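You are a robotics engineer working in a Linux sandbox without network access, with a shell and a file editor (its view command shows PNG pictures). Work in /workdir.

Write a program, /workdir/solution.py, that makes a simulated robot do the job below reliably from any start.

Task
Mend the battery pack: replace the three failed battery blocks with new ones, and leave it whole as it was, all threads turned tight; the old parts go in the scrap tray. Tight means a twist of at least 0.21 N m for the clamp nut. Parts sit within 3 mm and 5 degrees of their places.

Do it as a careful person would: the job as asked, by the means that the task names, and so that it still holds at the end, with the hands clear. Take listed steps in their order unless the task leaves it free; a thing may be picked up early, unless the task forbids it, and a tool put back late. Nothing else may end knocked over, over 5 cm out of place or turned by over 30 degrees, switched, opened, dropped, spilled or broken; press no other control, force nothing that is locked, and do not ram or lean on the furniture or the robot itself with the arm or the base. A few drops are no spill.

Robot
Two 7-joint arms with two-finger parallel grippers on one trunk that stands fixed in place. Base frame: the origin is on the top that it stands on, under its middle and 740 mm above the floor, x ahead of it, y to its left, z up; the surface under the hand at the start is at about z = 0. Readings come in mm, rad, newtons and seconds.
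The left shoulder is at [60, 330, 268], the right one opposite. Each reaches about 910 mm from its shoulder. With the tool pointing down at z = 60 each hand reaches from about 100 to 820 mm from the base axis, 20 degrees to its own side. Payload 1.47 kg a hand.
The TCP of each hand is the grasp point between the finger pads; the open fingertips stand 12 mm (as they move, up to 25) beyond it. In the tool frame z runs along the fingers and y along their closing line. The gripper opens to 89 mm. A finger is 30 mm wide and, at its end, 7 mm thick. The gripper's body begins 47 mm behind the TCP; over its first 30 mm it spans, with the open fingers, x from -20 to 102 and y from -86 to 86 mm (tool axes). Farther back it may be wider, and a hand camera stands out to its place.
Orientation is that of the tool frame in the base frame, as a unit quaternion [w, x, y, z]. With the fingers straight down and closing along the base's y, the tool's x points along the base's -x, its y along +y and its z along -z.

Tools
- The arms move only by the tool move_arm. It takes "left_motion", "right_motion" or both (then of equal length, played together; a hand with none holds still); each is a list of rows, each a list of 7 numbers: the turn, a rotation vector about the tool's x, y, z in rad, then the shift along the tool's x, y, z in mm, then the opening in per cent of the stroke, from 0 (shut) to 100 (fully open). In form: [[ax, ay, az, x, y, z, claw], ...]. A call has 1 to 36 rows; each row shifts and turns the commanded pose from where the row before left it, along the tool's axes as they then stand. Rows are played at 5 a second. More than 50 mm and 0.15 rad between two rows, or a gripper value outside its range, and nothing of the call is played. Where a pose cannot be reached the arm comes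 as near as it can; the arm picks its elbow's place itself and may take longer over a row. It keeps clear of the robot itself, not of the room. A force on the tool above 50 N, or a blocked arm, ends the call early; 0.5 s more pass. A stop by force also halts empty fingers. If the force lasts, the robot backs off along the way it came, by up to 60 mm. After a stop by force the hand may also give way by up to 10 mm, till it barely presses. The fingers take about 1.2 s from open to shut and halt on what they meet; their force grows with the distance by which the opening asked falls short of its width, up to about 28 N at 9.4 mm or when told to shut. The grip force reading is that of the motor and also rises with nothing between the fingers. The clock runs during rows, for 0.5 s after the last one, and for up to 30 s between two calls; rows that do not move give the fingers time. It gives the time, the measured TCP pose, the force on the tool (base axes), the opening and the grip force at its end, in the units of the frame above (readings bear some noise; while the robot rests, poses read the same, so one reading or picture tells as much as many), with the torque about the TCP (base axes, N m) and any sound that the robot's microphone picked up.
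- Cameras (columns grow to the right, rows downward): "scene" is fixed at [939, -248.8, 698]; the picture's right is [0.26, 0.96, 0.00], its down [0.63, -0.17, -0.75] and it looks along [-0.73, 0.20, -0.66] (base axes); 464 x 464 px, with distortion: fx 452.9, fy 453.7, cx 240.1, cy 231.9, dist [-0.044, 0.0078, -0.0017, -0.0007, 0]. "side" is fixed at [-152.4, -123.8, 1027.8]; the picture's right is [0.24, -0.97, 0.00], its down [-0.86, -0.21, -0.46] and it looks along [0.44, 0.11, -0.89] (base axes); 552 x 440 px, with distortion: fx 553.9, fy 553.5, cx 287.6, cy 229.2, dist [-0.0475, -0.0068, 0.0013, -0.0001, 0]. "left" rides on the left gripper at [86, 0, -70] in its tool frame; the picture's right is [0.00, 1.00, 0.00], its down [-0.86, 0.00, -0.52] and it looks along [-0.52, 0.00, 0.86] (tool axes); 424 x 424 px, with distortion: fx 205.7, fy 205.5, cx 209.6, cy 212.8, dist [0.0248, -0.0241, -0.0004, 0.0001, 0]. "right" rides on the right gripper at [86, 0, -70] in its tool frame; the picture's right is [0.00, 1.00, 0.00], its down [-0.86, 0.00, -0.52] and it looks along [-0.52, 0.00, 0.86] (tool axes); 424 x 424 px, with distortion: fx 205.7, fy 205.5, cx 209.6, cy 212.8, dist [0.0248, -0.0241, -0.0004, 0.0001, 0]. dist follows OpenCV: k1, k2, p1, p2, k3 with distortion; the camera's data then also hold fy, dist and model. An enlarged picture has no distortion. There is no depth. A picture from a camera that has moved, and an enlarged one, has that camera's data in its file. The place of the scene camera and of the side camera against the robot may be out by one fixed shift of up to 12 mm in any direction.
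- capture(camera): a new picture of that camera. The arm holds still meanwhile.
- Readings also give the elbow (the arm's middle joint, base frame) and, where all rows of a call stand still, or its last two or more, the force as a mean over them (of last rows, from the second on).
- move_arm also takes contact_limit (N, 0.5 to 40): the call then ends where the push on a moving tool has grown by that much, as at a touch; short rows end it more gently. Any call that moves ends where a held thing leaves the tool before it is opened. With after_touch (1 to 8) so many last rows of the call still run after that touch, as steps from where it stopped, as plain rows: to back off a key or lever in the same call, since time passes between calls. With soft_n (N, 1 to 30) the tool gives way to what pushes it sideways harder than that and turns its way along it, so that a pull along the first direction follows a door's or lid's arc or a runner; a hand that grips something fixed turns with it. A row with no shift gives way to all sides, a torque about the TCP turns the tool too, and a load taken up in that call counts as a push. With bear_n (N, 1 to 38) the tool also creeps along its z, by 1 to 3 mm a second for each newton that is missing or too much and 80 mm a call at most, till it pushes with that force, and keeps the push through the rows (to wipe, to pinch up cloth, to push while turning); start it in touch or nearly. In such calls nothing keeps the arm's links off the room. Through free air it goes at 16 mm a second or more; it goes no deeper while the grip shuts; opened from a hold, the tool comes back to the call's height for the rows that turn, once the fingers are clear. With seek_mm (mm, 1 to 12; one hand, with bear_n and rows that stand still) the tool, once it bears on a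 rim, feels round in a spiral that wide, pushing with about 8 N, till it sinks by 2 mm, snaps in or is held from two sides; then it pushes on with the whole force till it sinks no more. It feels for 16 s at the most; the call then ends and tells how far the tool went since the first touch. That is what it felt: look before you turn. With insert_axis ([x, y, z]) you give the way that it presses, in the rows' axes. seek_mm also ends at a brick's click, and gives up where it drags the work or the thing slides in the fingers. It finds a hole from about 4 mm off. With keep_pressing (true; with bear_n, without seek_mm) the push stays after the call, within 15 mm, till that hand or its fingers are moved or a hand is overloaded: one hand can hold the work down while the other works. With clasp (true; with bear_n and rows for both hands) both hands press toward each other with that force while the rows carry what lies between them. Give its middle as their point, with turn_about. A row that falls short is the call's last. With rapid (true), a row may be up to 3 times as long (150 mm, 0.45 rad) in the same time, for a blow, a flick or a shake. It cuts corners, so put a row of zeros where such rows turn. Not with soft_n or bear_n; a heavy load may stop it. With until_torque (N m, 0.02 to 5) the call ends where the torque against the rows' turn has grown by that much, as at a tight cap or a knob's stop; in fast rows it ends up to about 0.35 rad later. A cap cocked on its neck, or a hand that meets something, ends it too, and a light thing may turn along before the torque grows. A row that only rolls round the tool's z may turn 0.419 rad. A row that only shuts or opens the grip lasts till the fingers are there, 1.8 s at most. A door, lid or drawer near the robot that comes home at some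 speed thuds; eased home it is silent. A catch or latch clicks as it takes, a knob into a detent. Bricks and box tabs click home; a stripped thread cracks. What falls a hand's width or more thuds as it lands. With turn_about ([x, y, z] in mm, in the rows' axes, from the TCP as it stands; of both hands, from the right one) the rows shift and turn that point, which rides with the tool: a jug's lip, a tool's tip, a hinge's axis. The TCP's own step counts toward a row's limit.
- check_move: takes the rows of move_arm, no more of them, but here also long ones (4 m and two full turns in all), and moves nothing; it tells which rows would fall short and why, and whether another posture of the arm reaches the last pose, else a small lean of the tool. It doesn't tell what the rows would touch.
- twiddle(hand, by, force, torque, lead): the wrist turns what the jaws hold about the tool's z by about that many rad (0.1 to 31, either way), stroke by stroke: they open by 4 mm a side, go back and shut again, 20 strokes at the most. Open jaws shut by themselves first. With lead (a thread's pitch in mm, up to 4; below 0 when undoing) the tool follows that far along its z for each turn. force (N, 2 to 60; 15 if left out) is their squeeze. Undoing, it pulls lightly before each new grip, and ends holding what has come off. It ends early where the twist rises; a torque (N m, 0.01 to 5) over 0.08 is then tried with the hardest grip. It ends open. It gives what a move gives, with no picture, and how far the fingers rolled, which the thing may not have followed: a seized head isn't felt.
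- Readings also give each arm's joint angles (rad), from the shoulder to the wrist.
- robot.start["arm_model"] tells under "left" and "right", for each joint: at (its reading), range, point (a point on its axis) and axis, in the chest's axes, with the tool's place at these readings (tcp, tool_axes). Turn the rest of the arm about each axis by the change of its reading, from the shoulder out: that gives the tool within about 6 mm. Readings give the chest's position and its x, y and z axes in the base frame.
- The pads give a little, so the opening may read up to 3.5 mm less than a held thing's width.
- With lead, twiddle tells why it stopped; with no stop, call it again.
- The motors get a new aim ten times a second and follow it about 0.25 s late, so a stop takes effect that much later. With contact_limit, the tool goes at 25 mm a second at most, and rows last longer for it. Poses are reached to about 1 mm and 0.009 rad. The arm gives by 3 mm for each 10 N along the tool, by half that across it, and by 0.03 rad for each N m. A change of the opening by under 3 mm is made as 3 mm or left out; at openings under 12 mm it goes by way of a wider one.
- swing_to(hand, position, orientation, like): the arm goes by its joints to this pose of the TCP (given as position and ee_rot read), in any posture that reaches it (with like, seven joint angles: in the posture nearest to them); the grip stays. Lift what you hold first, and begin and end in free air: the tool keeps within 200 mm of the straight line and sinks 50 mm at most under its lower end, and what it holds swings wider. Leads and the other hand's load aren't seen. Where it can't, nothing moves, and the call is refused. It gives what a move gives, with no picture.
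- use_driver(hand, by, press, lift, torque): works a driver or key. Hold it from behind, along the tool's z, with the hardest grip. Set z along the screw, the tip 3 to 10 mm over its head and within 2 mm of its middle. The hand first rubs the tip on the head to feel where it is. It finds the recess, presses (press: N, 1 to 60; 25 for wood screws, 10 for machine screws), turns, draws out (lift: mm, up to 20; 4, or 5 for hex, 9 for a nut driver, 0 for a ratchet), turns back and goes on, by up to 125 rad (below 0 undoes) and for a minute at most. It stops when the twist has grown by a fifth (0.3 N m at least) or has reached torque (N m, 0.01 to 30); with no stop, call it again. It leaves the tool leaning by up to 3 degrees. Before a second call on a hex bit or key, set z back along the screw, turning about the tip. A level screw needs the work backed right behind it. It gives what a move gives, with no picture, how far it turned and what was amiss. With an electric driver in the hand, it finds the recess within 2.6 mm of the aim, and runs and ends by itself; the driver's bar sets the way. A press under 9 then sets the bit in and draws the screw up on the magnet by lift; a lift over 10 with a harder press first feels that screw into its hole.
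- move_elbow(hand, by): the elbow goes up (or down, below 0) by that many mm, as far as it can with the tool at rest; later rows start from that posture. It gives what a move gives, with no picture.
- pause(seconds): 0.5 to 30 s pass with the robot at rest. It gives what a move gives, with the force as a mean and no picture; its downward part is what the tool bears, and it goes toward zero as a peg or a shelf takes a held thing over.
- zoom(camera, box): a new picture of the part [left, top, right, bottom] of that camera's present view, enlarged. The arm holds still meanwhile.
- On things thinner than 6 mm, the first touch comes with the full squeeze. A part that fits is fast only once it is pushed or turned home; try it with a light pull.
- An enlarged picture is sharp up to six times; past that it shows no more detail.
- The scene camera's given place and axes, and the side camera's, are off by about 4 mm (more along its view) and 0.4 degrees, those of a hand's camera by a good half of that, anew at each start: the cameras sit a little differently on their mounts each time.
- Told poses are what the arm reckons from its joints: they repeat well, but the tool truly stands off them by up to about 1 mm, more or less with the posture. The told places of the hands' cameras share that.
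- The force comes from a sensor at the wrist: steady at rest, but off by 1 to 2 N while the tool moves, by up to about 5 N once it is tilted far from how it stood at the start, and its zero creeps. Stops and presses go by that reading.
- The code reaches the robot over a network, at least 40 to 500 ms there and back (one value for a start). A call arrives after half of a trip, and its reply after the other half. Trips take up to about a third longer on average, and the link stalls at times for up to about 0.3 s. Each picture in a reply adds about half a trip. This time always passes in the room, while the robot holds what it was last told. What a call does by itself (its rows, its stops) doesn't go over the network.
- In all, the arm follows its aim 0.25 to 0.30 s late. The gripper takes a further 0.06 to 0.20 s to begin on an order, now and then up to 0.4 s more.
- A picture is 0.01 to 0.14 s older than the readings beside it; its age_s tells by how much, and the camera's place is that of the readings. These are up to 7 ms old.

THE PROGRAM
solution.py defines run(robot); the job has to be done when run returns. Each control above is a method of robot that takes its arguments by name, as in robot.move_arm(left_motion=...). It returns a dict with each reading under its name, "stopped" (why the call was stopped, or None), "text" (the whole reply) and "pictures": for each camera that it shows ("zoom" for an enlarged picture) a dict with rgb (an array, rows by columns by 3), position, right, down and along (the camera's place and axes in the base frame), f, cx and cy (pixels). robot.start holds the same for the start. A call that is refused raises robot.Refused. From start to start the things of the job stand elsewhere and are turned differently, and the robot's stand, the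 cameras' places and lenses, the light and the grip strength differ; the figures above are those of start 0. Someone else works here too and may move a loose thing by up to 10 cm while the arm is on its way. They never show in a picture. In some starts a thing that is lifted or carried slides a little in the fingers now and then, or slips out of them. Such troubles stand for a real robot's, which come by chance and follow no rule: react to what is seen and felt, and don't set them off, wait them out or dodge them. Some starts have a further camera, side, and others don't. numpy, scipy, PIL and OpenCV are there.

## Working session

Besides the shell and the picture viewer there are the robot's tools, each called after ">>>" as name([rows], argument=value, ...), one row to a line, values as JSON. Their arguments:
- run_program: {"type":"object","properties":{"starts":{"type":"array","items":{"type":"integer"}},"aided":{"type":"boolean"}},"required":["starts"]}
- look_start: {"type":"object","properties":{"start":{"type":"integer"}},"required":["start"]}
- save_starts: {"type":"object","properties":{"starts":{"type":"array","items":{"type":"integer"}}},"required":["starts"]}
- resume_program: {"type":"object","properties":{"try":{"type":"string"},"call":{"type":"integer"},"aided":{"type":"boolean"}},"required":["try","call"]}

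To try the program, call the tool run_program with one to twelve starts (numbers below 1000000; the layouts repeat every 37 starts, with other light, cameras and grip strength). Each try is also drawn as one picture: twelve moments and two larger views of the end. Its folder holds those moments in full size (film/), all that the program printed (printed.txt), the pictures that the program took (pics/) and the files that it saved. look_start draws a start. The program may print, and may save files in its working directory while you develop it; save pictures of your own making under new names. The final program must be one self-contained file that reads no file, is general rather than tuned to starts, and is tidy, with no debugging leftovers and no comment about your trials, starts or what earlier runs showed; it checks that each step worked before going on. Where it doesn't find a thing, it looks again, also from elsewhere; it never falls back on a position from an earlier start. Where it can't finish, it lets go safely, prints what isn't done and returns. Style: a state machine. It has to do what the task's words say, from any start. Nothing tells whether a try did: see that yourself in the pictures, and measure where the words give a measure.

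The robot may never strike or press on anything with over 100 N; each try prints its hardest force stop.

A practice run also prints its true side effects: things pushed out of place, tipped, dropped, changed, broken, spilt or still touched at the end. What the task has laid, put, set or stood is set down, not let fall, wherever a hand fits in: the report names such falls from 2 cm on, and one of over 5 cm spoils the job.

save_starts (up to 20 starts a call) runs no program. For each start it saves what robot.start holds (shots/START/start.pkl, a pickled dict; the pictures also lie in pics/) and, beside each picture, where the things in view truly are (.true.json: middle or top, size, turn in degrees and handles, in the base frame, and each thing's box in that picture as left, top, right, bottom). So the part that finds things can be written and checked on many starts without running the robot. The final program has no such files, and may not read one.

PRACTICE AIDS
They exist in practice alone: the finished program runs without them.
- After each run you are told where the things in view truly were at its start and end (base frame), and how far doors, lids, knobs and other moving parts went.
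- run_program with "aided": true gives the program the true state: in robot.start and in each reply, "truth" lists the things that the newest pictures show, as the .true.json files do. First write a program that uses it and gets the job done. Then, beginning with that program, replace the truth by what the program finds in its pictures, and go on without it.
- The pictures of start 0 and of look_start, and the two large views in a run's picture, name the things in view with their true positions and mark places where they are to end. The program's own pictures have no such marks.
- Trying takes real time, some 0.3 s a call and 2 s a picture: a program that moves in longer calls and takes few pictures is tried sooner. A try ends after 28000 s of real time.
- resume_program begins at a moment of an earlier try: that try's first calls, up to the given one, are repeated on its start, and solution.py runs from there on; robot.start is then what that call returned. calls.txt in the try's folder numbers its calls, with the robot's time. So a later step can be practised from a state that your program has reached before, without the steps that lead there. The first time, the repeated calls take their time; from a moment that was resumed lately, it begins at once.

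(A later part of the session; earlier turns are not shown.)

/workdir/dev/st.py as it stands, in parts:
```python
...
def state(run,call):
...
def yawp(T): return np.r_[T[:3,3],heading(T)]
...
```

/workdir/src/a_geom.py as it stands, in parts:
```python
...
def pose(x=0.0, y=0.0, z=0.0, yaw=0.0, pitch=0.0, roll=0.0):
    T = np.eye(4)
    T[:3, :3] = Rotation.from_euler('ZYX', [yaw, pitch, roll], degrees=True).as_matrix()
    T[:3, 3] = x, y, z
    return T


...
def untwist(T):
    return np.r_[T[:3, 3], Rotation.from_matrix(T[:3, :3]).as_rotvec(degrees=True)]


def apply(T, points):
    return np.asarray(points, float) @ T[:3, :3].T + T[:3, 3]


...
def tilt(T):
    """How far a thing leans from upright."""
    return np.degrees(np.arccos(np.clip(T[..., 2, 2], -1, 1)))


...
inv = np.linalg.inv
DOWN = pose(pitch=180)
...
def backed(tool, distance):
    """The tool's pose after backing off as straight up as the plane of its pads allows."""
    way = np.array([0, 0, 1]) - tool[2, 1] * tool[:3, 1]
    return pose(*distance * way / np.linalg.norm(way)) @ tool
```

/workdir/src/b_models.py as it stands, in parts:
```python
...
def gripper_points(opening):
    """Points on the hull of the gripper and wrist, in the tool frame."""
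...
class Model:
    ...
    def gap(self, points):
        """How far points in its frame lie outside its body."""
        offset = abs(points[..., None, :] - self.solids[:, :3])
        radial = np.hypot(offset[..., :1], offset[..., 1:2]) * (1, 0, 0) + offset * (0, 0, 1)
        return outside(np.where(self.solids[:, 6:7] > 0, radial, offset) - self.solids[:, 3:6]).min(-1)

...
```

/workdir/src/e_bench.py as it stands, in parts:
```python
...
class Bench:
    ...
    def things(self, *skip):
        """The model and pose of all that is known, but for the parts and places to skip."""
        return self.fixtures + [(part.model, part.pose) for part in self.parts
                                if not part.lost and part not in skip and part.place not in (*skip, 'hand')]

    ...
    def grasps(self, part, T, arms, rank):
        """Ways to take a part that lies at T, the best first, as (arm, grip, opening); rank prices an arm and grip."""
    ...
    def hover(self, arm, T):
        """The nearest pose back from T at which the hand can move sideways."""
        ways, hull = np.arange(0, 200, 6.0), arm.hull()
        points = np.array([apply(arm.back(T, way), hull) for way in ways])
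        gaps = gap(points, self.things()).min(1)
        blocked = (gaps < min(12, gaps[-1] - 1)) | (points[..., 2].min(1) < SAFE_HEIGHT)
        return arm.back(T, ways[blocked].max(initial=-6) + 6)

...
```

```bash
cd /workdir; awk '/=== clear_away clamp bar call 190/,/=== clear_away clamp bar call 259/' runs/041_start161/log.txt | grep -v "LIKE\|orbit\|look_round" | cut -c1-260 | head -50; echo; awk '/=== clear_away red bus bar call 278/,/=== search red bus bar call 293/' runs/041_start160/log.txt | cut -c1-260;  awk '/=== clear_away red bus bar call 405/,/call 430/' runs/041_start160/log.txt | cut -c1-330; cat dev/x11.py
```

```text
=== clear_away clamp bar call 190 t 421
191 425.1 r POSTURE move_elbow can_go/route p[209.7, -60.5, 210.0] j[  77.  -32.  -15.  149.   -9.   63. -129.] e[48.0, -445.0, 542.0]
   GRIP right clamp bar astray cost22 width24.0 open44.0 steps0.5 tool[ 217.75  -59.83   33.68 -113.75] lean14 wind173
193 430.6 r travel/fly n20  p[234.8, -67.9, 109.1] y-113.7 j-29 F[0.  0.1 0.4] T0.0 w43.5
195 433.9 r close_in/advance n6 [4] p[224.7, -62.5, 65.0] y-113.7 j-32 F[-0.1  0.  -0.1] T-0.02 w43.5
197 436.8 r close_in/advance n4 [4] p[217.8, -60.3, 33.5] y-113.7 j-36 F[0.  0.2 0.3] T0.0 w43.5
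199 439.0 r squeeze/set_fingers n1  p[218.1, -60.3, 33.8] y-113.7 j-36 F[-0.   0.2  0.5] T0.02 w24.0
200 443.8 r pick/feel n12 [18] p[217.5, -59.8, 129.7] y-113.7 j-25 F[-0.2  0.3 -1. ] T-0.01 w24.0
=== put_aside clamp bar call 200 t 444
202 451.6 r travel/fly n24  p[137.4, -188.9, 125.6] y105.2 j95 F[ 0.  -0.2 -0.7] T-0.05 w24.0
   BRING_OVER [ 134.13 -202.55    7.26  -75.  ] tilt 52
203 456.5 r set_down/advance n13 [4] p[137.5, -188.5, 35.7] y105.1 j98 F[0.1 0.2 1.2] T-0.04 w24.0 stopped in row 13 (right hand): touch
204 459.9 r set_down/topple n13  p[153.1, -184.7, 66.1] y105.1 j97 F[ 0.1 -0.1  0. ] T-0.05 w27.3
205 461.9 r rise/fly n5  p[188.9, -175.5, 112.8] y105.0 j98 F[ 0.1  0.2 -0.1] T-0.02 w27.3
=== search clamp bar call 205 t 462
207 465.5 r travel/fly n11  p[267.3, -156.4, 299.9] y86.9 j109 F[0.  0.1 0.2] T0.0 w88.8
209 467.7 r POSTURE move_elbow can_go/route p[267.1, -156.5, 299.8] j[ 25. -43.  10. 140.   7.  82. 125.] e[-88.9, -389.0, 518.8]
211 471.4 r travel/fly n12  p[267.1, -156.6, 299.6] y177.1 j48 F[0.3 0.3 0.3] T-0.01 w88.8
214 475.9 r travel/fly n13  p[266.9, -156.3, 300.0] y-93.1 j-28 F[0.1 0.1 0.1] T0.0 w88.8
216 478.1 r POSTURE move_elbow can_go/route p[266.9, -156.4, 299.8] j[ 54. -43. -10. 140.  -7.  82. -39.] e[-27.9, -464.1, 519.1]
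218 481.8 r travel/fly n12  p[267.1, -156.7, 299.8] y-3.2 j-116 F[0.  0.5 0.1] T-0.01 w88.8
220 485.3 r POSTURE move_elbow can_go/route p[267.1, -156.4, 299.7] j[  60.  -43.  -14.  140.  -10.   83. -126.] e[-9.9, -479.0, 516.1]
222 487.4 r travel/fly n4  p[285.9, -181.3, 209.6] y-9.8 j-124 F[-0.4 -0.1  0. ] T0.0 w88.8
224 489.4 r POSTURE move_elbow can_go/route p[285.6, -181.0, 209.9] j[  47.  -41.  -12.  154.   -8.   67. -129.] e[-36.9, -450.0, 522.0]
226 492.9 r travel/fly n11  p[241.4, -129.4, 209.5] y-85.4 j-55 F[0.  0.2 0.2] T0.0 w88.5
229 497.5 r travel/fly n13  p[256.1, -144.5, 210.2] y-179.4 j22 F[-0.3  0.4  0. ] T-0.01 w88.8
231 499.6 r POSTURE move_elbow can_go/route p[256.0, -144.3, 210.3] j[ 25. -42.  16. 154.  12.  67.  32.] e[-90.0, -384.1, 519.2]
233 503.6 r travel/fly n14  p[302.0, -208.4, 209.8] y73.6 j112 F[-0.1  0.2  0.1] T-0.01 w88.8
   FIT run/search v46 CLAMP_BAR q0.29 d[-0.86 -0.41  0.14  0.02 -0.21 -0.26] err[-0.24  1.16 -0.94] dyaw1.1 tilt104  
   SETTLE clamp bar astray [ 118.27 -206.68   11.4   105.07] tilt 104 err[ 0.03  0.29 -0.51] dyaw0.1 tilt104
=== clear_away clamp bar call 234 t 504
235 506.7 r POSTURE move_elbow can_go/route p[301.0, -209.0, 209.8] j[  9. -42.  16. 154.  12.  67. 122.] e[-100.2, -340.3, 519.1]
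236 check right hand would fall short: row 34 (row 34: the arm would meet the robot's body; short by 10.0 mm and 0.0 rad; another posture of the arm reaches the last pose)
237 511.0 r travel/fly n12  p[330.1, -500.7, 379.1] y27.9 j127 F[ 0.8  0.4 -0.4] T-0.01 w44.4
238 check left hand would fall short: row 22, 23, 24, 25, 26, 27 (row 22: the arm would meet the other arm; short by 29.0 mm and 0.087 rad; no clear posture reaches the last pose from here; it does with the too
239 check right hand would fall short: row 25, 26, 27 (row 25: the arm would meet the robot's body; short by 28.0 mm and 0.0 rad; no clear posture reaches the last pose from here; it does with the tool turned b
240 check left hand would fall short: row 24, 25, 26, 27, 28, 29, 30, 31, 32, 33, 34, 35 (row 24: the arm would meet the other arm; short by 12.0 mm and 0.035 rad; no clear posture reaches the last pose from he
241 check right hand would fall short: row 22, 23, 24, 25, 26, 27 (row 22: the arm would meet the robot's body; short by 12.0 mm and 0.0 rad; no clear posture reaches the last pose from here; it does with the t
242 check left hand would fall short: row 22, 23, 24, 25, 26, 27, 28, 29, 30, 31, 32, 33 (row 22: the arm would meet the other arm; short by 4.0 mm and 0.0 rad; no clear posture reaches the last pose from here;
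243 check right hand would fall short: row 27, 28, 29, 30, 31 (row 27: the arm would meet the robot's body; short by 28.0 mm and 0.0 rad; no clear posture reaches the last pose from here; it does with the tool 
244 check left hand would fall short: row 21, 22, 23, 24, 25, 26, 27, 28, 29, 30, 31, 32, 33, 34 (row 21: the arm would meet the other arm; short by 15.0 mm and 0.0 rad; no clear posture reaches the last pose f
245 check right hand would fall short: row 18, 19 (row 18: joint 2, 4 at its end (1 is at the shoulder); short by 21.0 mm and 0.0 rad; another posture of the arm reaches the last pose)
246 check left hand would fall short: row 20, 21, 22, 23, 24, 25, 26, 27, 28, 29, 30, 31, 32, 33 (row 20: the arm would meet the other arm; short by 24.0 mm and 0.0 rad; no clear posture reaches the last pose f
247 check right hand would fall short: row 20, 21 (row 20: joint 2, 4 at its end (1 is at the shoulder); short by 21.0 mm and 0.0 rad; another posture of the arm reaches the last pose)
248 check right hand would fall short: row 22, 23 (row 22: joint 2, 4 at its end (1 is at the shoulder); short by 21.0 mm and 0.0 rad; another posture of the arm reaches the last pose)
249 check left hand would fall short: row 25, 26, 27, 28, 29, 30, 31, 32 (row 25: the arm would meet the other arm; short by 12.0 mm and 0.209 rad; no clear posture reaches the last pose from here; it does with
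250 check right hand would fall short: row 24, 25 (row 24: joint 2, 4 at its end (1 is at the shoulder); short by 21.0 mm and 0.0 rad; another posture of the arm reaches the last pose)
251 check left hand would fall short: row 24, 25, 26, 27, 28, 29 (row 24: the arm would meet the other arm; short by 33.0 mm and 0.105 rad; no clear posture reaches the last pose from here; it does with the too
252 check right hand would fall short: row 23, 24, 25 (row 23: the arm would meet the robot's body; short by 54.0 mm and 0.0 rad; no clear posture reaches the last pose from here; it does with the tool turned b
253 check left hand would fall short: row 20, 21, 22, 23, 24, 25 (row 20: the arm would meet the other arm; short by 9.0 mm and 0.035 rad; no clear posture reaches the last pose from here; it does with the tool

=== clear_away red bus bar call 278 t 562
279 565.2 l POSTURE move_elbow can_go/route p[303.4, 446.8, 209.8] j[  -8.  -42.  -16.  154.  -11.   67. -127.] e[-99.0, 322.9, 519.0]
   GRIP left red bus bar astray cost18 width24.0 open44.0 steps0.5 tool[227.76 455.69  31.96 164.92] lean0 wind128
281 569.7 l travel/fly n16  p[227.8, 455.9, 97.8] y165.1 j-52 F[-0.2 -0.5  0.8] T0.0 w44.1
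   LIKE close_in/sight v[60] RED_BAR at[227.76 455.69   8.  ] tilt90 match0.98 gain0.98 err[-0.24 -0.31 -0.  ] dyaw0.7 tilt90
283 572.3 l close_in/advance n5 [4] p[228.2, 456.2, 64.0] y165.1 j-52 F[0.  0.  0.9] T0.01 w44.1
   LIKE close_in/sight v[61] RED_BAR at[227.76 455.69   8.  ] tilt90 match0.98 gain0.98 err[-0.24 -0.31 -0.  ] dyaw0.7 tilt90
285 574.8 l close_in/advance n4 [4] p[227.9, 455.6, 32.1] y165.1 j-51 F[0.3 0.  0.9] T0.01 w44.1
   LIKE close_in/sight v[62] RED_BAR at[227.76 455.69   8.  ] tilt90 match0.98 gain0.98 err[-0.24 -0.31 -0.  ] dyaw0.7 tilt90
287 576.8 l squeeze/set_fingers n1  p[227.8, 455.5, 32.0] y165.1 j-51 F[ 0.2 -0.2  0.9] T-0.04 w24.1
288 581.5 l pick/feel n12 [18] p[227.6, 456.0, 128.3] y165.1 j-52 F[ 0.  -0.3 -0.6] T0.01 w24.1
=== put_aside red bus bar call 288 t 582
290 584.6 l travel/fly n6  p[229.5, 459.4, 121.8] y165.0 j-72 F[-0.1 -0.4 -0.3] T0.01 w24.1
   BRING_OVER [227.45 454.13   5.58 165.  ] tilt 52
291 589.3 l set_down/advance n12 [4] p[228.7, 459.9, 32.5] y164.8 j-81 F[-0.9  0.4  1.6] T0.09 w24.1 stopped in row 12 (left hand): touch
292 592.7 l set_down/topple n13  p[233.1, 474.9, 62.9] y164.9 j-79 F[-0.2  0.5  0.6] T0.03 w27.3
293 594.8 l rise/fly n6  p[243.6, 514.3, 115.2] y164.9 j-77 F[ 0.  -0.3  0.7] T0.0 w27.3
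=== search red bus bar call 293 t 595
=== clear_away red bus bar call 405 t 773
406 775.4 l POSTURE move_elbow can_go/route p[308.2, 436.4, 209.9] j[ -12.  -41.  -10.  154.   -7.   67. -131.] e[-91.9, 307.0, 522.9]
   GRIP left red bus bar astray cost18 width24.0 open44.0 steps0.5 tool[224.45 445.47  31.96 165.  ] lean0 wind130
408 779.8 l travel/fly n16  p[224.5, 445.5, 98.6] y165.2 j-55 F[ 0.2 -0.5  0.4] T0.01 w44.1
   LIKE close_in/sight v[93] RED_BAR at[224.45 445.47   8.  ] tilt90 match0.98 gain0.98 err[-0.55  0.47  0.  ] dyaw-6.4 tilt90
410 782.4 l close_in/advance n5 [4] p[224.7, 445.1, 64.3] y165.1 j-60 F[ 0.1 -0.2  0.4] T0.01 w44.1
   LIKE close_in/sight v[94] RED_BAR at[224.45 445.47   8.  ] tilt90 match0.98 gain0.98 err[-0.55  0.47  0.  ] dyaw-6.4 tilt90
412 784.0 l close_in/advance n4 [4] p[224.4, 444.7, 57.2] y165.1 j-65 F[0.  0.2 0.6] T0.01 w44.1 left hand out of reach, approached as far as the arm can: row 2 (row 2: the arm would meet the robot's body; short by 8.0 mm and 0.0 rad)
!!! TROUBLE clear_away the left arm did not get there
=== recover  call 412 t 784
413 785.0 l recover/set_fingers n1  p[224.5, 444.8, 57.3] y165.1 j-65 F[0.1 0.  0.6] T0.01 w44.1
414 786.7 l rise/fly n4  p[224.1, 445.4, 105.5] y165.1 j-64 F[ 0.4 -0.2  0.5] T0.02 w44.1
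415 788.9 l unwind/fly n7  p[223.8, 445.4, 353.4] y165.1 j-64 F[ 0.1 -0.1  0.4] T0.01 w44.1
416 790.9 l POSTURE swing_to recover/unwind p[315.1, 441.8, 386.0] j[-17. -38.  -5. 124.  -1.  93. -19.] e[-74.9, 292.1, 531.0]
417 792.3 l POSTURE swing_to recover/unwind p[368.1, 425.2, 386.6] j[ -1. -31. -12. 119.  -6.  90.  -0.] e[-45.0, 339.0, 546.2]
=== clear_away red bus bar call 417 t 789
   GRIP left red bus bar astray cost18 width24.0 open44.0 steps0.5 tool[224.45 445.47  31.96 -15.  ] lean0 wind310
419 799.4 l travel/fly n28  p[222.9, 444.3, 103.7] y-14.7 j121 F[0.1 0.  0.5] T0.02 w44.1
   LIKE close_in/sight v[95] RED_BAR at[224.45 445.47   8.  ] tilt90 match0.99 gain0.99 err[-0.55  0.47  0.  ] dyaw-6.4 tilt90
421 800.8 l advance/fly n1  p[225.2, 445.9, 104.0] y-15.3 j120 F[-0.1 -0.4  0.5] T0.01 w44.1
422 803.2 l close_in/advance n5 [4] p[225.2, 445.6, 63.8] y-15.3 j120 F[ 0.3 -0.3  0.5] T0.02 w44.1
   LIKE close_in/sight v[96] RED_BAR at[224.45 445.47   8.  ] tilt90 match0.99 gain0.99 err[-0.55  0.47  0.  ] dyaw-6.4 tilt90
424 805.0 l close_in/advance n4 [4] p[225.0, 445.7, 56.2] y-15.3 j114 F[ 0.  -0.4  0.8] T0.0 w44.1 left hand out of reach, approached as far as the arm can: row 2 (row 2: the arm would meet the robot's body; short by 8.0 mm and 0.0 rad)
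!!! TROUBLE clear_away the left arm did not get there
=== recover  call 424 t 805
425 806.0 l recover/set_fingers n1  p[225.0, 445.7, 56.3] y-15.3 j114 F[ 0.2 -0.4  0.7] T0.01 w44.1
426 807.6 l rise/fly n4  p[225.2, 445.8, 104.2] y-15.3 j115 F[ 0.  -0.1  0. ] T0.01 w44.1
427 809.8 l unwind/fly n7  p[225.1, 445.0, 352.8] y-15.3 j115 F[ 0.2 -0.1  0.3] T0.01 w44.1
428 811.8 l POSTURE swing_to recover/unwind p[267.3, 447.3, 377.1] j[-36. -47.   3. 130.   4.  95.  71.] e[-81.1, 224.0, 508.0]
429 813.9 l POSTURE swing_to recover/unwind p[328.2, 438.8, 386.9] j[-14. -36.  -6. 123.  -2.  92.  26.] e[-69.9, 305.0, 535.0]
430 815.4 l POSTURE swing_to recover/unwind p[368.0, 425.6, 386.9] j[ -1. -31. -12. 119.  -6.  90.  -1.] e[-46.2, 339.1, 545.9]
=== clear_away red bus bar call 430 t 810
def experiment(job):
    R = D.robot
    b = job.bench
    on = ((b.floor[..., :2] > b.top[0] + 15) & (b.floor[..., :2] < b.top[1] - 15)).all(-1)
    b.bare = b.CELL * distance_transform_edt(on) / 2
    for p in job.parts: p.spot = None
    for arm in job.arms[::-1]:
        job.use(arm)
        for x, y, yaw, roll in ((540, 330, 90, 52), (520, 360, 70, 50), (540, 300, 110, 50)):
            Ts = [pose(x, arm.sign * y, 150, yaw) @ pose(roll=k * roll) @ DOWN for k in (1, -1)]
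            T = max(Ts, key=lambda T: T[0, 2])
            try:
                job.travel(T); log('LEAN', arm.angles.round())
                arm.fly(job.bench.route(arm, arm.upright(400, arm.sign * 420, 300, 120))); log('BACK', arm.angles.round())
            except Trouble as e: log('XT', e, arm.angles.round())
            job.travel(arm.upright(400, arm.sign * 300, 300, 200)); log('THEN', arm.angles.round())
    def truth(part, u=None):
        job.arm.look(None)
        t = [t for t in D.truth if t['name'] == part.name]
        if not t: R.capture(camera='scene'); t = [t for t in D.truth if t['name'] == part.name]
        t = t[0]; log('TRUE', part.name, t['centre'], t['yaw'], t.get('tilt'))
        Ts = [pose(*t['centre'], t['yaw']) @ pose(roll=k * (t.get('tilt') or 0)) @ pose(*-part.model.centre) for k in (1, -1)]
        part.pose = max(Ts, key=lambda T: T[:3, 2] @ u); part.place = 'astray'; part.lost = False
        return tilt(part.pose)
    def cycle(part, grips, width, roll, slide, extra, push):
        arm = job.arm
        def rests_of(g): return [(0.5, T) for T in (part.model.stance(pose(roll=k * roll)) for k in (1, -1)) if (T @ g)[2, 2] < -0.5]
        g = min(grips, key=lambda g: abs(arm.winding(part.pose @ g) - 180)); rests = rests_of(g)
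        arm.grip = Grip(g, width, 20, rests[:1]); arm.opening = width + 14
        job.approach(part.pose @ g)
        job.advance(part.pose @ g, 2.5); job.squeeze(part); arm.hold(part, part.pose); job.rise()
        spot = job.bring_over(s for r in rests for _, s in job.bench.free_spots(arm, part, r[1], inv(arm.held)))
        goal = spot @ inv(arm.held)
        away = -goal[:3, 2] * (1, 1, 0); away /= np.linalg.norm(away)
        job.advance(goal, SLIDE, overshoot=6)
        log(f'TOUCH above {(arm.pose - goal)[2, 3]:.1f} lean {180 - tilt(arm.pose):.0f} F {arm.read("ft_force")}')
        arm.unload('astray')
        if push: arm.play([raised(arm.aim, -push)])
        arm.opening = arm.width + extra
        slid = pose(*(slide * away)) @ arm.aim
        arm.play(arm.line(slid, 2) + arm.line(raised(slid, 30), 6, slid))
        job.rise()
        return spot[:3, 2] * (1, 1, 0)
    part = job.bus_bars[0]; job.use(part.arm)
    a = truth(part, part.pose[:3, 1])
    for depth, roll, extra, push in 3 * ((9, 47, 2.6, 1.0), (7, 42, 3.0, 0.5), (9, 52, 2.2, 1.2)):
        for k in range(2):
            if a < 20:
                grips = [pose(z=24 - 8 + 25, yaw=k) @ DOWN for k in (0, 180)]
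                a = truth(part, cycle(part, grips, 14, 54, 26, 8, 0))
        if a < 20 or a > 130: return
        up = np.sign(part.pose[2, 1])
        grips = [pose(0, up * (8 - depth + fingertip(24)), 12) @ pose(roll=90 * up) @ pose(yaw=k) for k in (0, 180)]
        log(f'RIGHT depth {depth} roll {roll} extra {extra} push {push}')
        a = truth(part, cycle(part, grips, 24, roll, 16, extra, push))
```

```bash
cd /workdir; awk '/=== scrap_block failed block call 674/,/=== search failed block call 782/' runs/041_start160/log.txt | grep -v "orbit\|look_round\|check_others\|POSTURE" | cut -c1-250 | head -70; python dev/fv.py 4 1 041_start160:150,151,152,153,158,159,160,161
```

```text
=== scrap_block failed block call 674 t 1213
   CPU 2.9
675 1220.6 r travel/fly n15  p[329.4, -500.8, 380.4] y27.9 j132 F[-0.6  0.5 -0.3] T0.0 w88.9
677 1227.6 l travel/fly n28  p[315.4, -71.2, 123.8] y-0.0 j-117 F[ 0.3 -0.6  0.5] T0.02 w0.0
678 1229.5 l drag/advance n3 [4] p[316.4, -72.2, 106.6] y-0.0 j-116 F[-0.2 -0.2  1.3] T0.01 w0.0 stopped in row 3 (left hand): touch
679 1232.9 l drag/bear n13 [7] p[266.0, -71.0, 106.2] y-0.1 j-112 F[ 2.4 -0.7  6. ] T0.01 w0.0
=== search failed block call 679 t 1233
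680 1238.3 l travel/fly n22  p[329.9, 500.7, 376.4] y94.9 j-109 F[-0.2 -0.5  0.3] T0.01 w0.0
682 1242.3 r travel/fly n14  p[312.5, -70.0, 301.5] y104.8 j116 F[-0.6  0.2  0.1] T0.0 w88.9
685 1246.6 r travel/fly n13  p[313.7, -69.7, 301.6] y-165.5 j31 F[-0.6  0.6  0. ] T0.0 w88.9
688 1250.8 r travel/fly n13  p[313.9, -69.9, 300.8] y-75.0 j-55 F[-0.8  0.3 -0.3] T0.0 w88.9
691 1255.0 r travel/fly n13  p[314.5, -69.9, 300.6] y14.8 j-139 F[-0.3  0.3 -0.2] T-0.01 w88.9
   LIKE search/seek v[154, 155, 156, 157] FAILED_BLOCK at[317.24 -72.49  45.95] tilt18 match0.69 gain0.32 err[ 3.24 -2.49 -5.05] dyaw3.4 tilt21
   LIKE search/seek v[154, 155, 156, 157] FAILED_BLOCK at[318.5  -75.16  45.15] tilt14 match0.67 gain0.33 err[ 4.5  -5.16 -5.85] dyaw3.3 tilt21
   LIKE search/seek v[154, 155, 156, 157] FAILED_BLOCK at[317.48 -72.63  45.  ] tilt18 match0.69 gain0.32 err[ 3.48 -2.63 -6.  ] dyaw2.2 tilt21
694 1259.0 r travel/fly n5  p[267.9, -84.5, 210.1] y18.5 j-137 F[-0.5  0.7 -0.2] T0.0 w88.9
698 1264.4 r travel/fly n12  p[304.2, -23.8, 210.1] y-69.9 j-59 F[-0.6  0.4 -0.2] T0.0 w88.9
701 1268.7 r travel/fly n13  p[365.5, -60.5, 211.0] y-169.4 j30 F[-0.3  0.8 -0.2] T0.0 w88.9
704 1273.0 r travel/fly n13  p[328.9, -121.1, 209.7] y96.8 j116 F[-0.5  0.7 -0.3] T0.01 w88.9
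   LIKE search/seek v[158, 159, 160, 161] FAILED_BLOCK at[314.99 -69.59  49.96] tilt21 match0.75 gain0.44 err[ 0.99  0.41 -1.04] dyaw0.1 tilt21
   FIT run/search v158 FAILED_BLOCK q0.95 d[-2.26  0.23  1.35  0.06  1.75 -0.13] err[-0.3   0.12  0.23] dyaw0.0 tilt21  
   SETTLE failed block astray [313.75 -57.83  20.51   0.01] tilt 21 err[-0.3   0.12  0.23] dyaw0.0 tilt21
=== scrap_block failed block call 705 t 1273
   GRIP right failed block astray cost23 width25.2 open28.6 steps0 tool[ 325.63  -85.28   90.47 -179.99] lean21 wind223
707 1278.8 r travel/fly n14  p[325.9, -94.8, 115.5] y-179.9 j14 F[-2.2 -3.   6.8] T0.01 w28.7
   LIKE close_in/sight v[162] FAILED_BLOCK at[313.7  -69.88  51.23] tilt21 match0.82 gain0.62 err[-0.3   0.12  0.23] dyaw0.0 tilt21
709 1280.4 r advance/fly n1  p[325.9, -94.9, 115.4] y-179.9 j15 F[-2.1 -3.1  7. ] T0.02 w28.7
710 1281.6 r close_in/advance n4 [4] p[326.1, -95.2, 115.5] y-179.9 j14 F[-0.8 -0.5  1.8] T-0.02 w28.7 stopped in row 2 (right hand): touch
711 1282.8 r advance/feel n4 [9] p[325.8, -95.2, 115.5] y-180.0 j14 F[-0.4  0.9  0.7] T-0.01 w28.7 stopped in row 2 (right hand): touch
!!! TROUBLE scrap_block the fingers do not get round the failed block
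=== recover  call 711 t 1283
712 1283.8 r recover/set_fingers n1  p[325.6, -95.3, 115.5] y-180.0 j14 F[-0.3  0.8  0.3] T-0.01 w28.7
713 1284.9 r rise/fly n1  p[324.9, -99.6, 126.5] y-180.0 j16 F[-0.4  0.4  0. ] T-0.02 w28.7
=== search failed block call 713 t 1285
715 1289.4 r travel/fly n17  p[312.2, -70.1, 300.3] y91.5 j127 F[-0.4  0.5 -0.6] T0.0 w88.9
718 1293.6 r travel/fly n13  p[312.8, -70.2, 299.9] y-178.5 j41 F[-0.5  0.6 -0.5] T0.0 w88.9
721 1297.6 r travel/fly n12  p[312.5, -70.0, 299.6] y-88.2 j-44 F[ 0.   0.5 -0.2] T-0.01 w88.9
724 1301.8 r travel/fly n13  p[312.7, -70.1, 299.9] y1.7 j-129 F[-0.2  0.7 -0.4] T0.0 w88.9
   LIKE search/seek v[163, 164, 165, 166] FAILED_BLOCK at[316.69 -72.63  45.2 ] tilt18 match0.69 gain0.31 err[ 2.69 -2.63 -5.8 ] dyaw3.5 tilt21
   LIKE search/seek v[163, 164, 165, 166] FAILED_BLOCK at[317.96 -72.38  44.33] tilt19 match0.69 gain0.31 err[ 3.96 -2.38 -6.67] dyaw4.3 tilt21
   LIKE search/seek v[163, 164, 165, 166] FAILED_BLOCK at[316.78 -71.83  43.36] tilt19 match0.69 gain0.30 err[ 2.78 -1.83 -7.64] dyaw4.0 tilt21
727 1305.5 r travel/fly n5  p[266.2, -74.0, 209.6] y6.8 j-128 F[-0.5  0.6 -0.4] T0.0 w88.9
730 1309.7 r travel/fly n13  p[315.1, -22.9, 209.3] y-83.8 j-45 F[-0.7  0.9 -0.6] T0.0 w88.9
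733 1314.2 r travel/fly n14  p[367.0, -72.1, 209.5] y176.1 j44 F[-0.7  0.7 -0.2] T0.0 w88.9
736 1318.4 r travel/fly n13  p[316.7, -122.7, 209.9] y84.7 j131 F[-0.1  0.9  0. ] T0.01 w88.9
   LIKE search/seek v[167, 168, 169, 170] FAILED_BLOCK at[314.71 -69.63  49.7 ] tilt21 match0.75 gain0.43 err[ 0.71  0.37 -1.3 ] dyaw1.1 tilt21
   FIT run/search v167 FAILED_BLOCK q0.96 d[-2.05  0.51  1.61  0.44  1.93 -1.  ] err[-0.29  0.04  0.23] dyaw0.1 tilt21  
   SETTLE failed block astray [313.82 -58.05  20.46   0.06] tilt 21 err[-0.29  0.04  0.23] dyaw0.1 tilt21
=== scrap_block failed block call 737 t 1318
   GRIP right failed block astray cost23 width25.2 open28.6 steps0 tool[325.58 -85.17  90.56   0.06] lean21 wind43
739 1328.5 r travel/fly n36  p[325.2, -93.6, 178.1] y0.2 j-125 F[-0.1  0.7  0. ] T0.0 w28.3
740 1329.7 r travel/fly n2  p[325.9, -94.4, 115.7] y0.1 j-128 F[-1.7 -2.8  7.1] T0.04 w28.7
   LIKE close_in/sight v[171] FAILED_BLOCK at[313.71 -69.96  51.23] tilt21 match0.84 gain0.50 err[-0.29  0.04  0.23] dyaw0.1 tilt21
742 1331.2 r advance/fly n1  p[325.9, -94.6, 115.6] y0.1 j-128 F[-1.9 -3.1  7.5] T0.01 w28.7
743 1332.4 r close_in/advance n4 [4] p[325.7, -94.4, 115.7] y0.1 j-128 F[-1.7  0.8  1.7] T-0.05 w28.3 stopped in row 2 (right hand): touch
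744 1333.6 r advance/feel n4 [9] p[325.8, -95.1, 115.6] y0.0 j-128 F[-1.2  0.3  1.5] T-0.05 w28.3 stopped in row 2 (right hand): touch
!!! TROUBLE scrap_block the fingers do not get round the failed block
=== recover  call 744 t 1334
745 1334.6 r recover/set_fingers n1  p[325.8, -95.1, 115.6] y0.0 j-128 F[-1.   0.3  1.1] T-0.04 w28.3
746 1335.6 r rise/fly n1  p[325.3, -99.7, 126.4] y0.0 j-127 F[-0.5  0.9 -0.4] T-0.04 w28.3
=== search failed block call 746 t 1336
749 1340.5 r travel/fly n9  p[313.1, -70.5, 299.8] y-11.6 j-125 F[-0.4  0.8 -0.3] T-0.01 w88.5
752 1344.5 r travel/fly n12  p[312.9, -70.2, 299.4] y-101.4 j-41 F[-0.6  0.6 -0.6] T-0.01 w88.5
755 1348.7 r travel/fly n13  p[312.7, -70.2, 299.3] y168.7 j42 F[-0.4  0.6 -0.4] T-0.01 w88.5
760 1355.5 r travel/fly n13  p[313.0, -70.2, 299.8] y78.6 j137 F[-0.7  0.8 -0.4] T-0.01 w88.5
   LIKE search/seek v[172, 173, 174, 175] FAILED_BLOCK at[317.46 -74.04  45.83] tilt16 match0.69 gain0.32 err[ 3.46 -4.04 -5.17] dyaw2.4 tilt21
   LIKE search/seek v[172, 173, 174, 175] FAILED_BLOCK at[317.84 -74.16  44.9 ] tilt16 match0.69 gain0.31 err[ 3.84 -4.16 -6.1 ] dyaw1.9 tilt21
   LIKE search/seek v[172, 173, 174, 175] FAILED_BLOCK at[317.76 -77.49  44.05] tilt11 match0.68 gain0.33 err[ 3.76 -7.49 -6.95] dyaw1.0 tilt21
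763 1359.0 r travel/fly n5  p[306.7, -123.5, 209.3] y72.9 j135 F[-0.5  0.2 -0.2] T-0.01 w88.5
767 1364.6 r travel/fly n13  p[366.0, -84.7, 209.6] y161.7 j57 F[-0.4  0.9 -0.2] T0.0 w88.5
```

View /workdir/tmp/m.png

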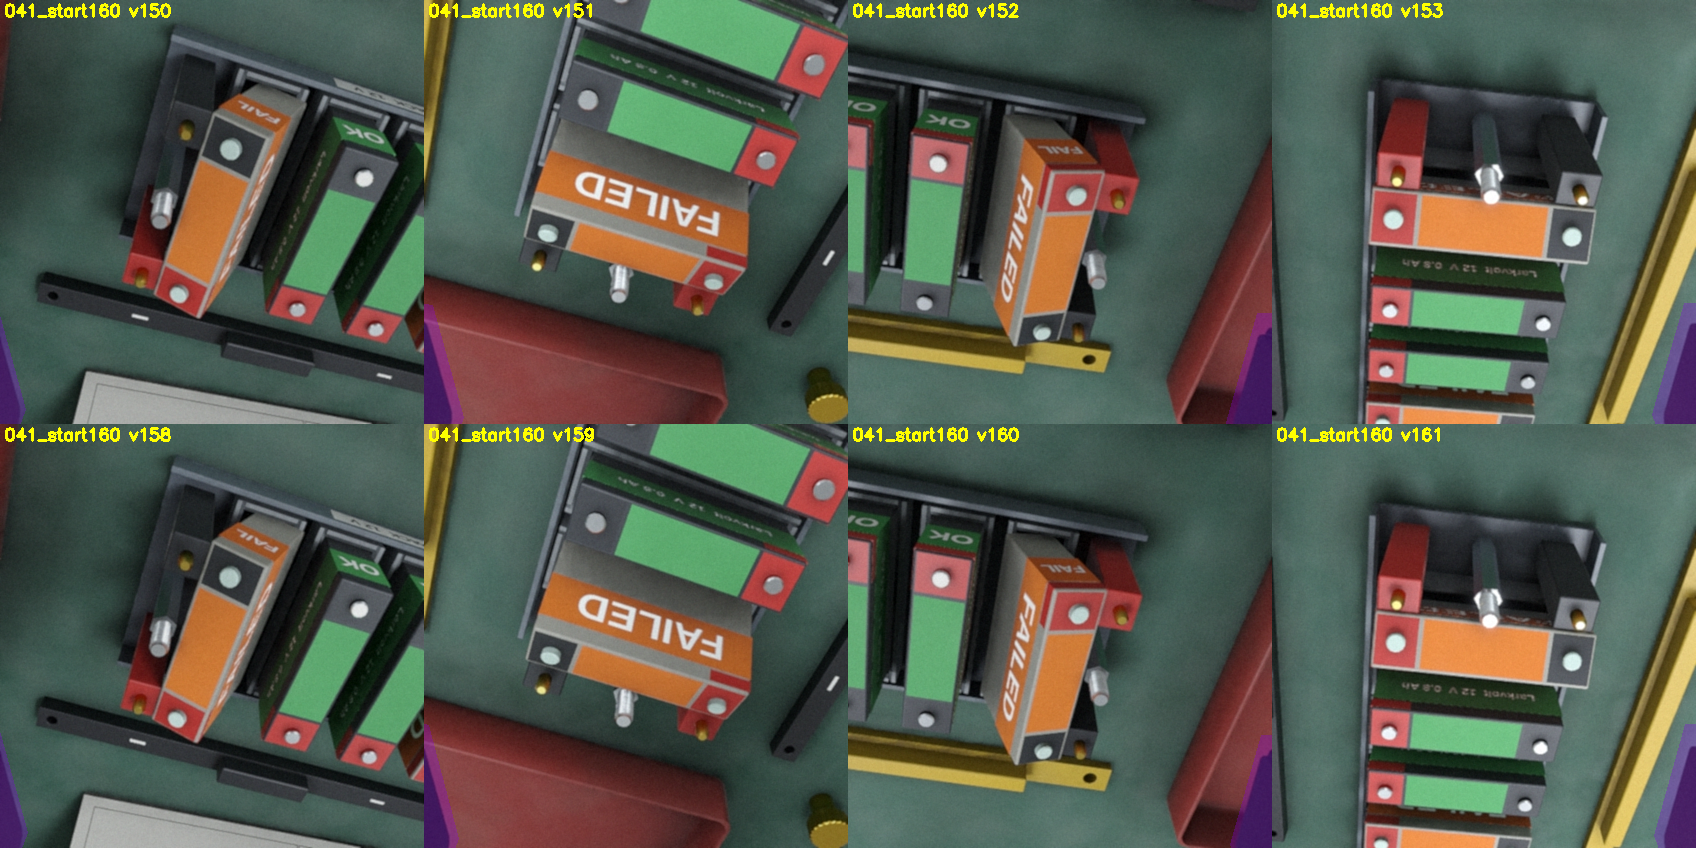

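```bash
cd /workdir/dev; cat > /tmp/a.py <<'E'
from st import *
job=state('041_start160',705); b=job.bench; arm=job.arms[1]
part=[p for p in job.failed if p.place=='astray'][0]
print(yawp(job.pack.pose), job.pack.lost, [(p.name,p.place,p.lost) for p in job.parts])
for k,(a,g,o) in enumerate(islice(b.grasps(part,part.pose,job.arms,lambda other,_:300*(other is not arm)),8)):
    T=part.pose@g.pose; a.opening=o
    print(a.side,g.cost,g.width,o,yawp(T),180-tilt(T), untwist(g.pose@inv(DOWN)))
    if k==0:
        for w in range(0,60,6):
            P=apply(backed(T,w),gripper_points(o)); print(w, backed(T,w)[:3,3], gap(P,b.things(part)).min(), gap(P,[(part.model,part.pose)]).min(), P[:,2].min())
        print('hover', b.hover(a,T)[:3,3])
E
python /tmp/a.py 2>&1 | cut -c1-400 || true; PYTHONPATH=. python /tmp/a.py | cut -c1-600
```

```text
Traceback (most recent call last):
  File "/tmp/a.py", line 1, in <module>
    from st import *
ModuleNotFoundError: No module named 'st'Traceback (most recent call last):
  File "/tmp/a.py", line 1, in <module>
    from st import *
  File "/workdir/dev/st.py", line 4, in <module>
    M=types.ModuleType('m'); exec(compile(src,'src','exec'),M.__dict__); globals().update({k:v for k,v in M.__dict__.items() if not k.startswith('__')})
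                             ~~~~^^^^^^^^^^^^^^^^^^^^^^^^^^^^^^^^^^^^^^
  File "src", line 9, in <module>
ModuleNotFoundError: No module named 'cv2'
```

```bash
cd /workdir/dev; cp /tmp/a.py ./q1.py; python q1.py | cut -c1-700
```

```text
[314.29  40.55   0.     0.07] False [('pack', 'pack', False), ('scrap tray', 'tray', False), ('failed block', 'astray', False), ('block', 'pack', False), ('block', 'pack', False), ('failed block', 'pack', False), ('block', 'pack', False), ('failed block', 'pack', False), ('new block', 'table', np.False_), ('new block', 'table', np.False_), ('new block', 'table', np.False_), ('clamp bar', 'table', np.False_), ('red bus bar', 'table', np.False_), ('black bus bar', 'table', np.False_), ('clamp nut', 'table', np.False_), ('clamp nut', 'table', np.False_)]
right 22.686836327472392 25.200000000000003 28.6 [ 325.63  -85.28   90.47 -179.99] 21.42592116090927 [ 12.     0.    75.13   0.     0.   180.  ]
0 [325.63 -85.28  90.47] -0.46267555425714235 1.6999999999999904 59.57832521665709
6 [325.63 -87.47  96.05] -1.5939252936484705 1.7313738025445595 65.16367594537266
12 [325.63 -89.66 101.64] -0.15969843293626296 1.8296585520172517 70.74902667408823
18 [325.63 -91.85 107.22] 0.8832496469931428 6.579116359619574 76.3343774028038
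24 [325.63 -94.04 112.81] -0.11184968174963172 12.458800792320934 81.91972813151936
30 [325.63 -96.24 118.39] 4.062144260609756 18.416256018662924 87.50507886023493
36 [325.63 -98.43 123.98] 9.579956622510139 20.39903192110462 93.0904295889505
42 [ 325.63 -100.62  129.56] 15.272447293556162 26.382891760291947 98.67578031766605
48 [ 325.63 -102.81  135.15] 20.818196446756474 32.372724250597045 104.26113104638164
54 [ 325.63 -105.    140.73] 23.88263560528708 38.36573206167175 109.84648177509722
hover [325.63 -94.04 112.81]
right 22.686836327472392 25.2 28.6 [325.63 -85.28  90.47   0.01] 21.42592116090927 [12.    0.   75.13  0.    0.    0.  ]
left 22.686836327472392 25.2 28.6 [325.63 -85.28  90.47   0.01] 21.42592116090927 [12.    0.   75.13  0.    0.    0.  ]
left 22.686836327472392 25.200000000000003 28.6 [ 325.63  -85.28   90.47 -179.99] 21.42592116090927 [ 12.     0.    75.13   0.     0.   180.  ]
```

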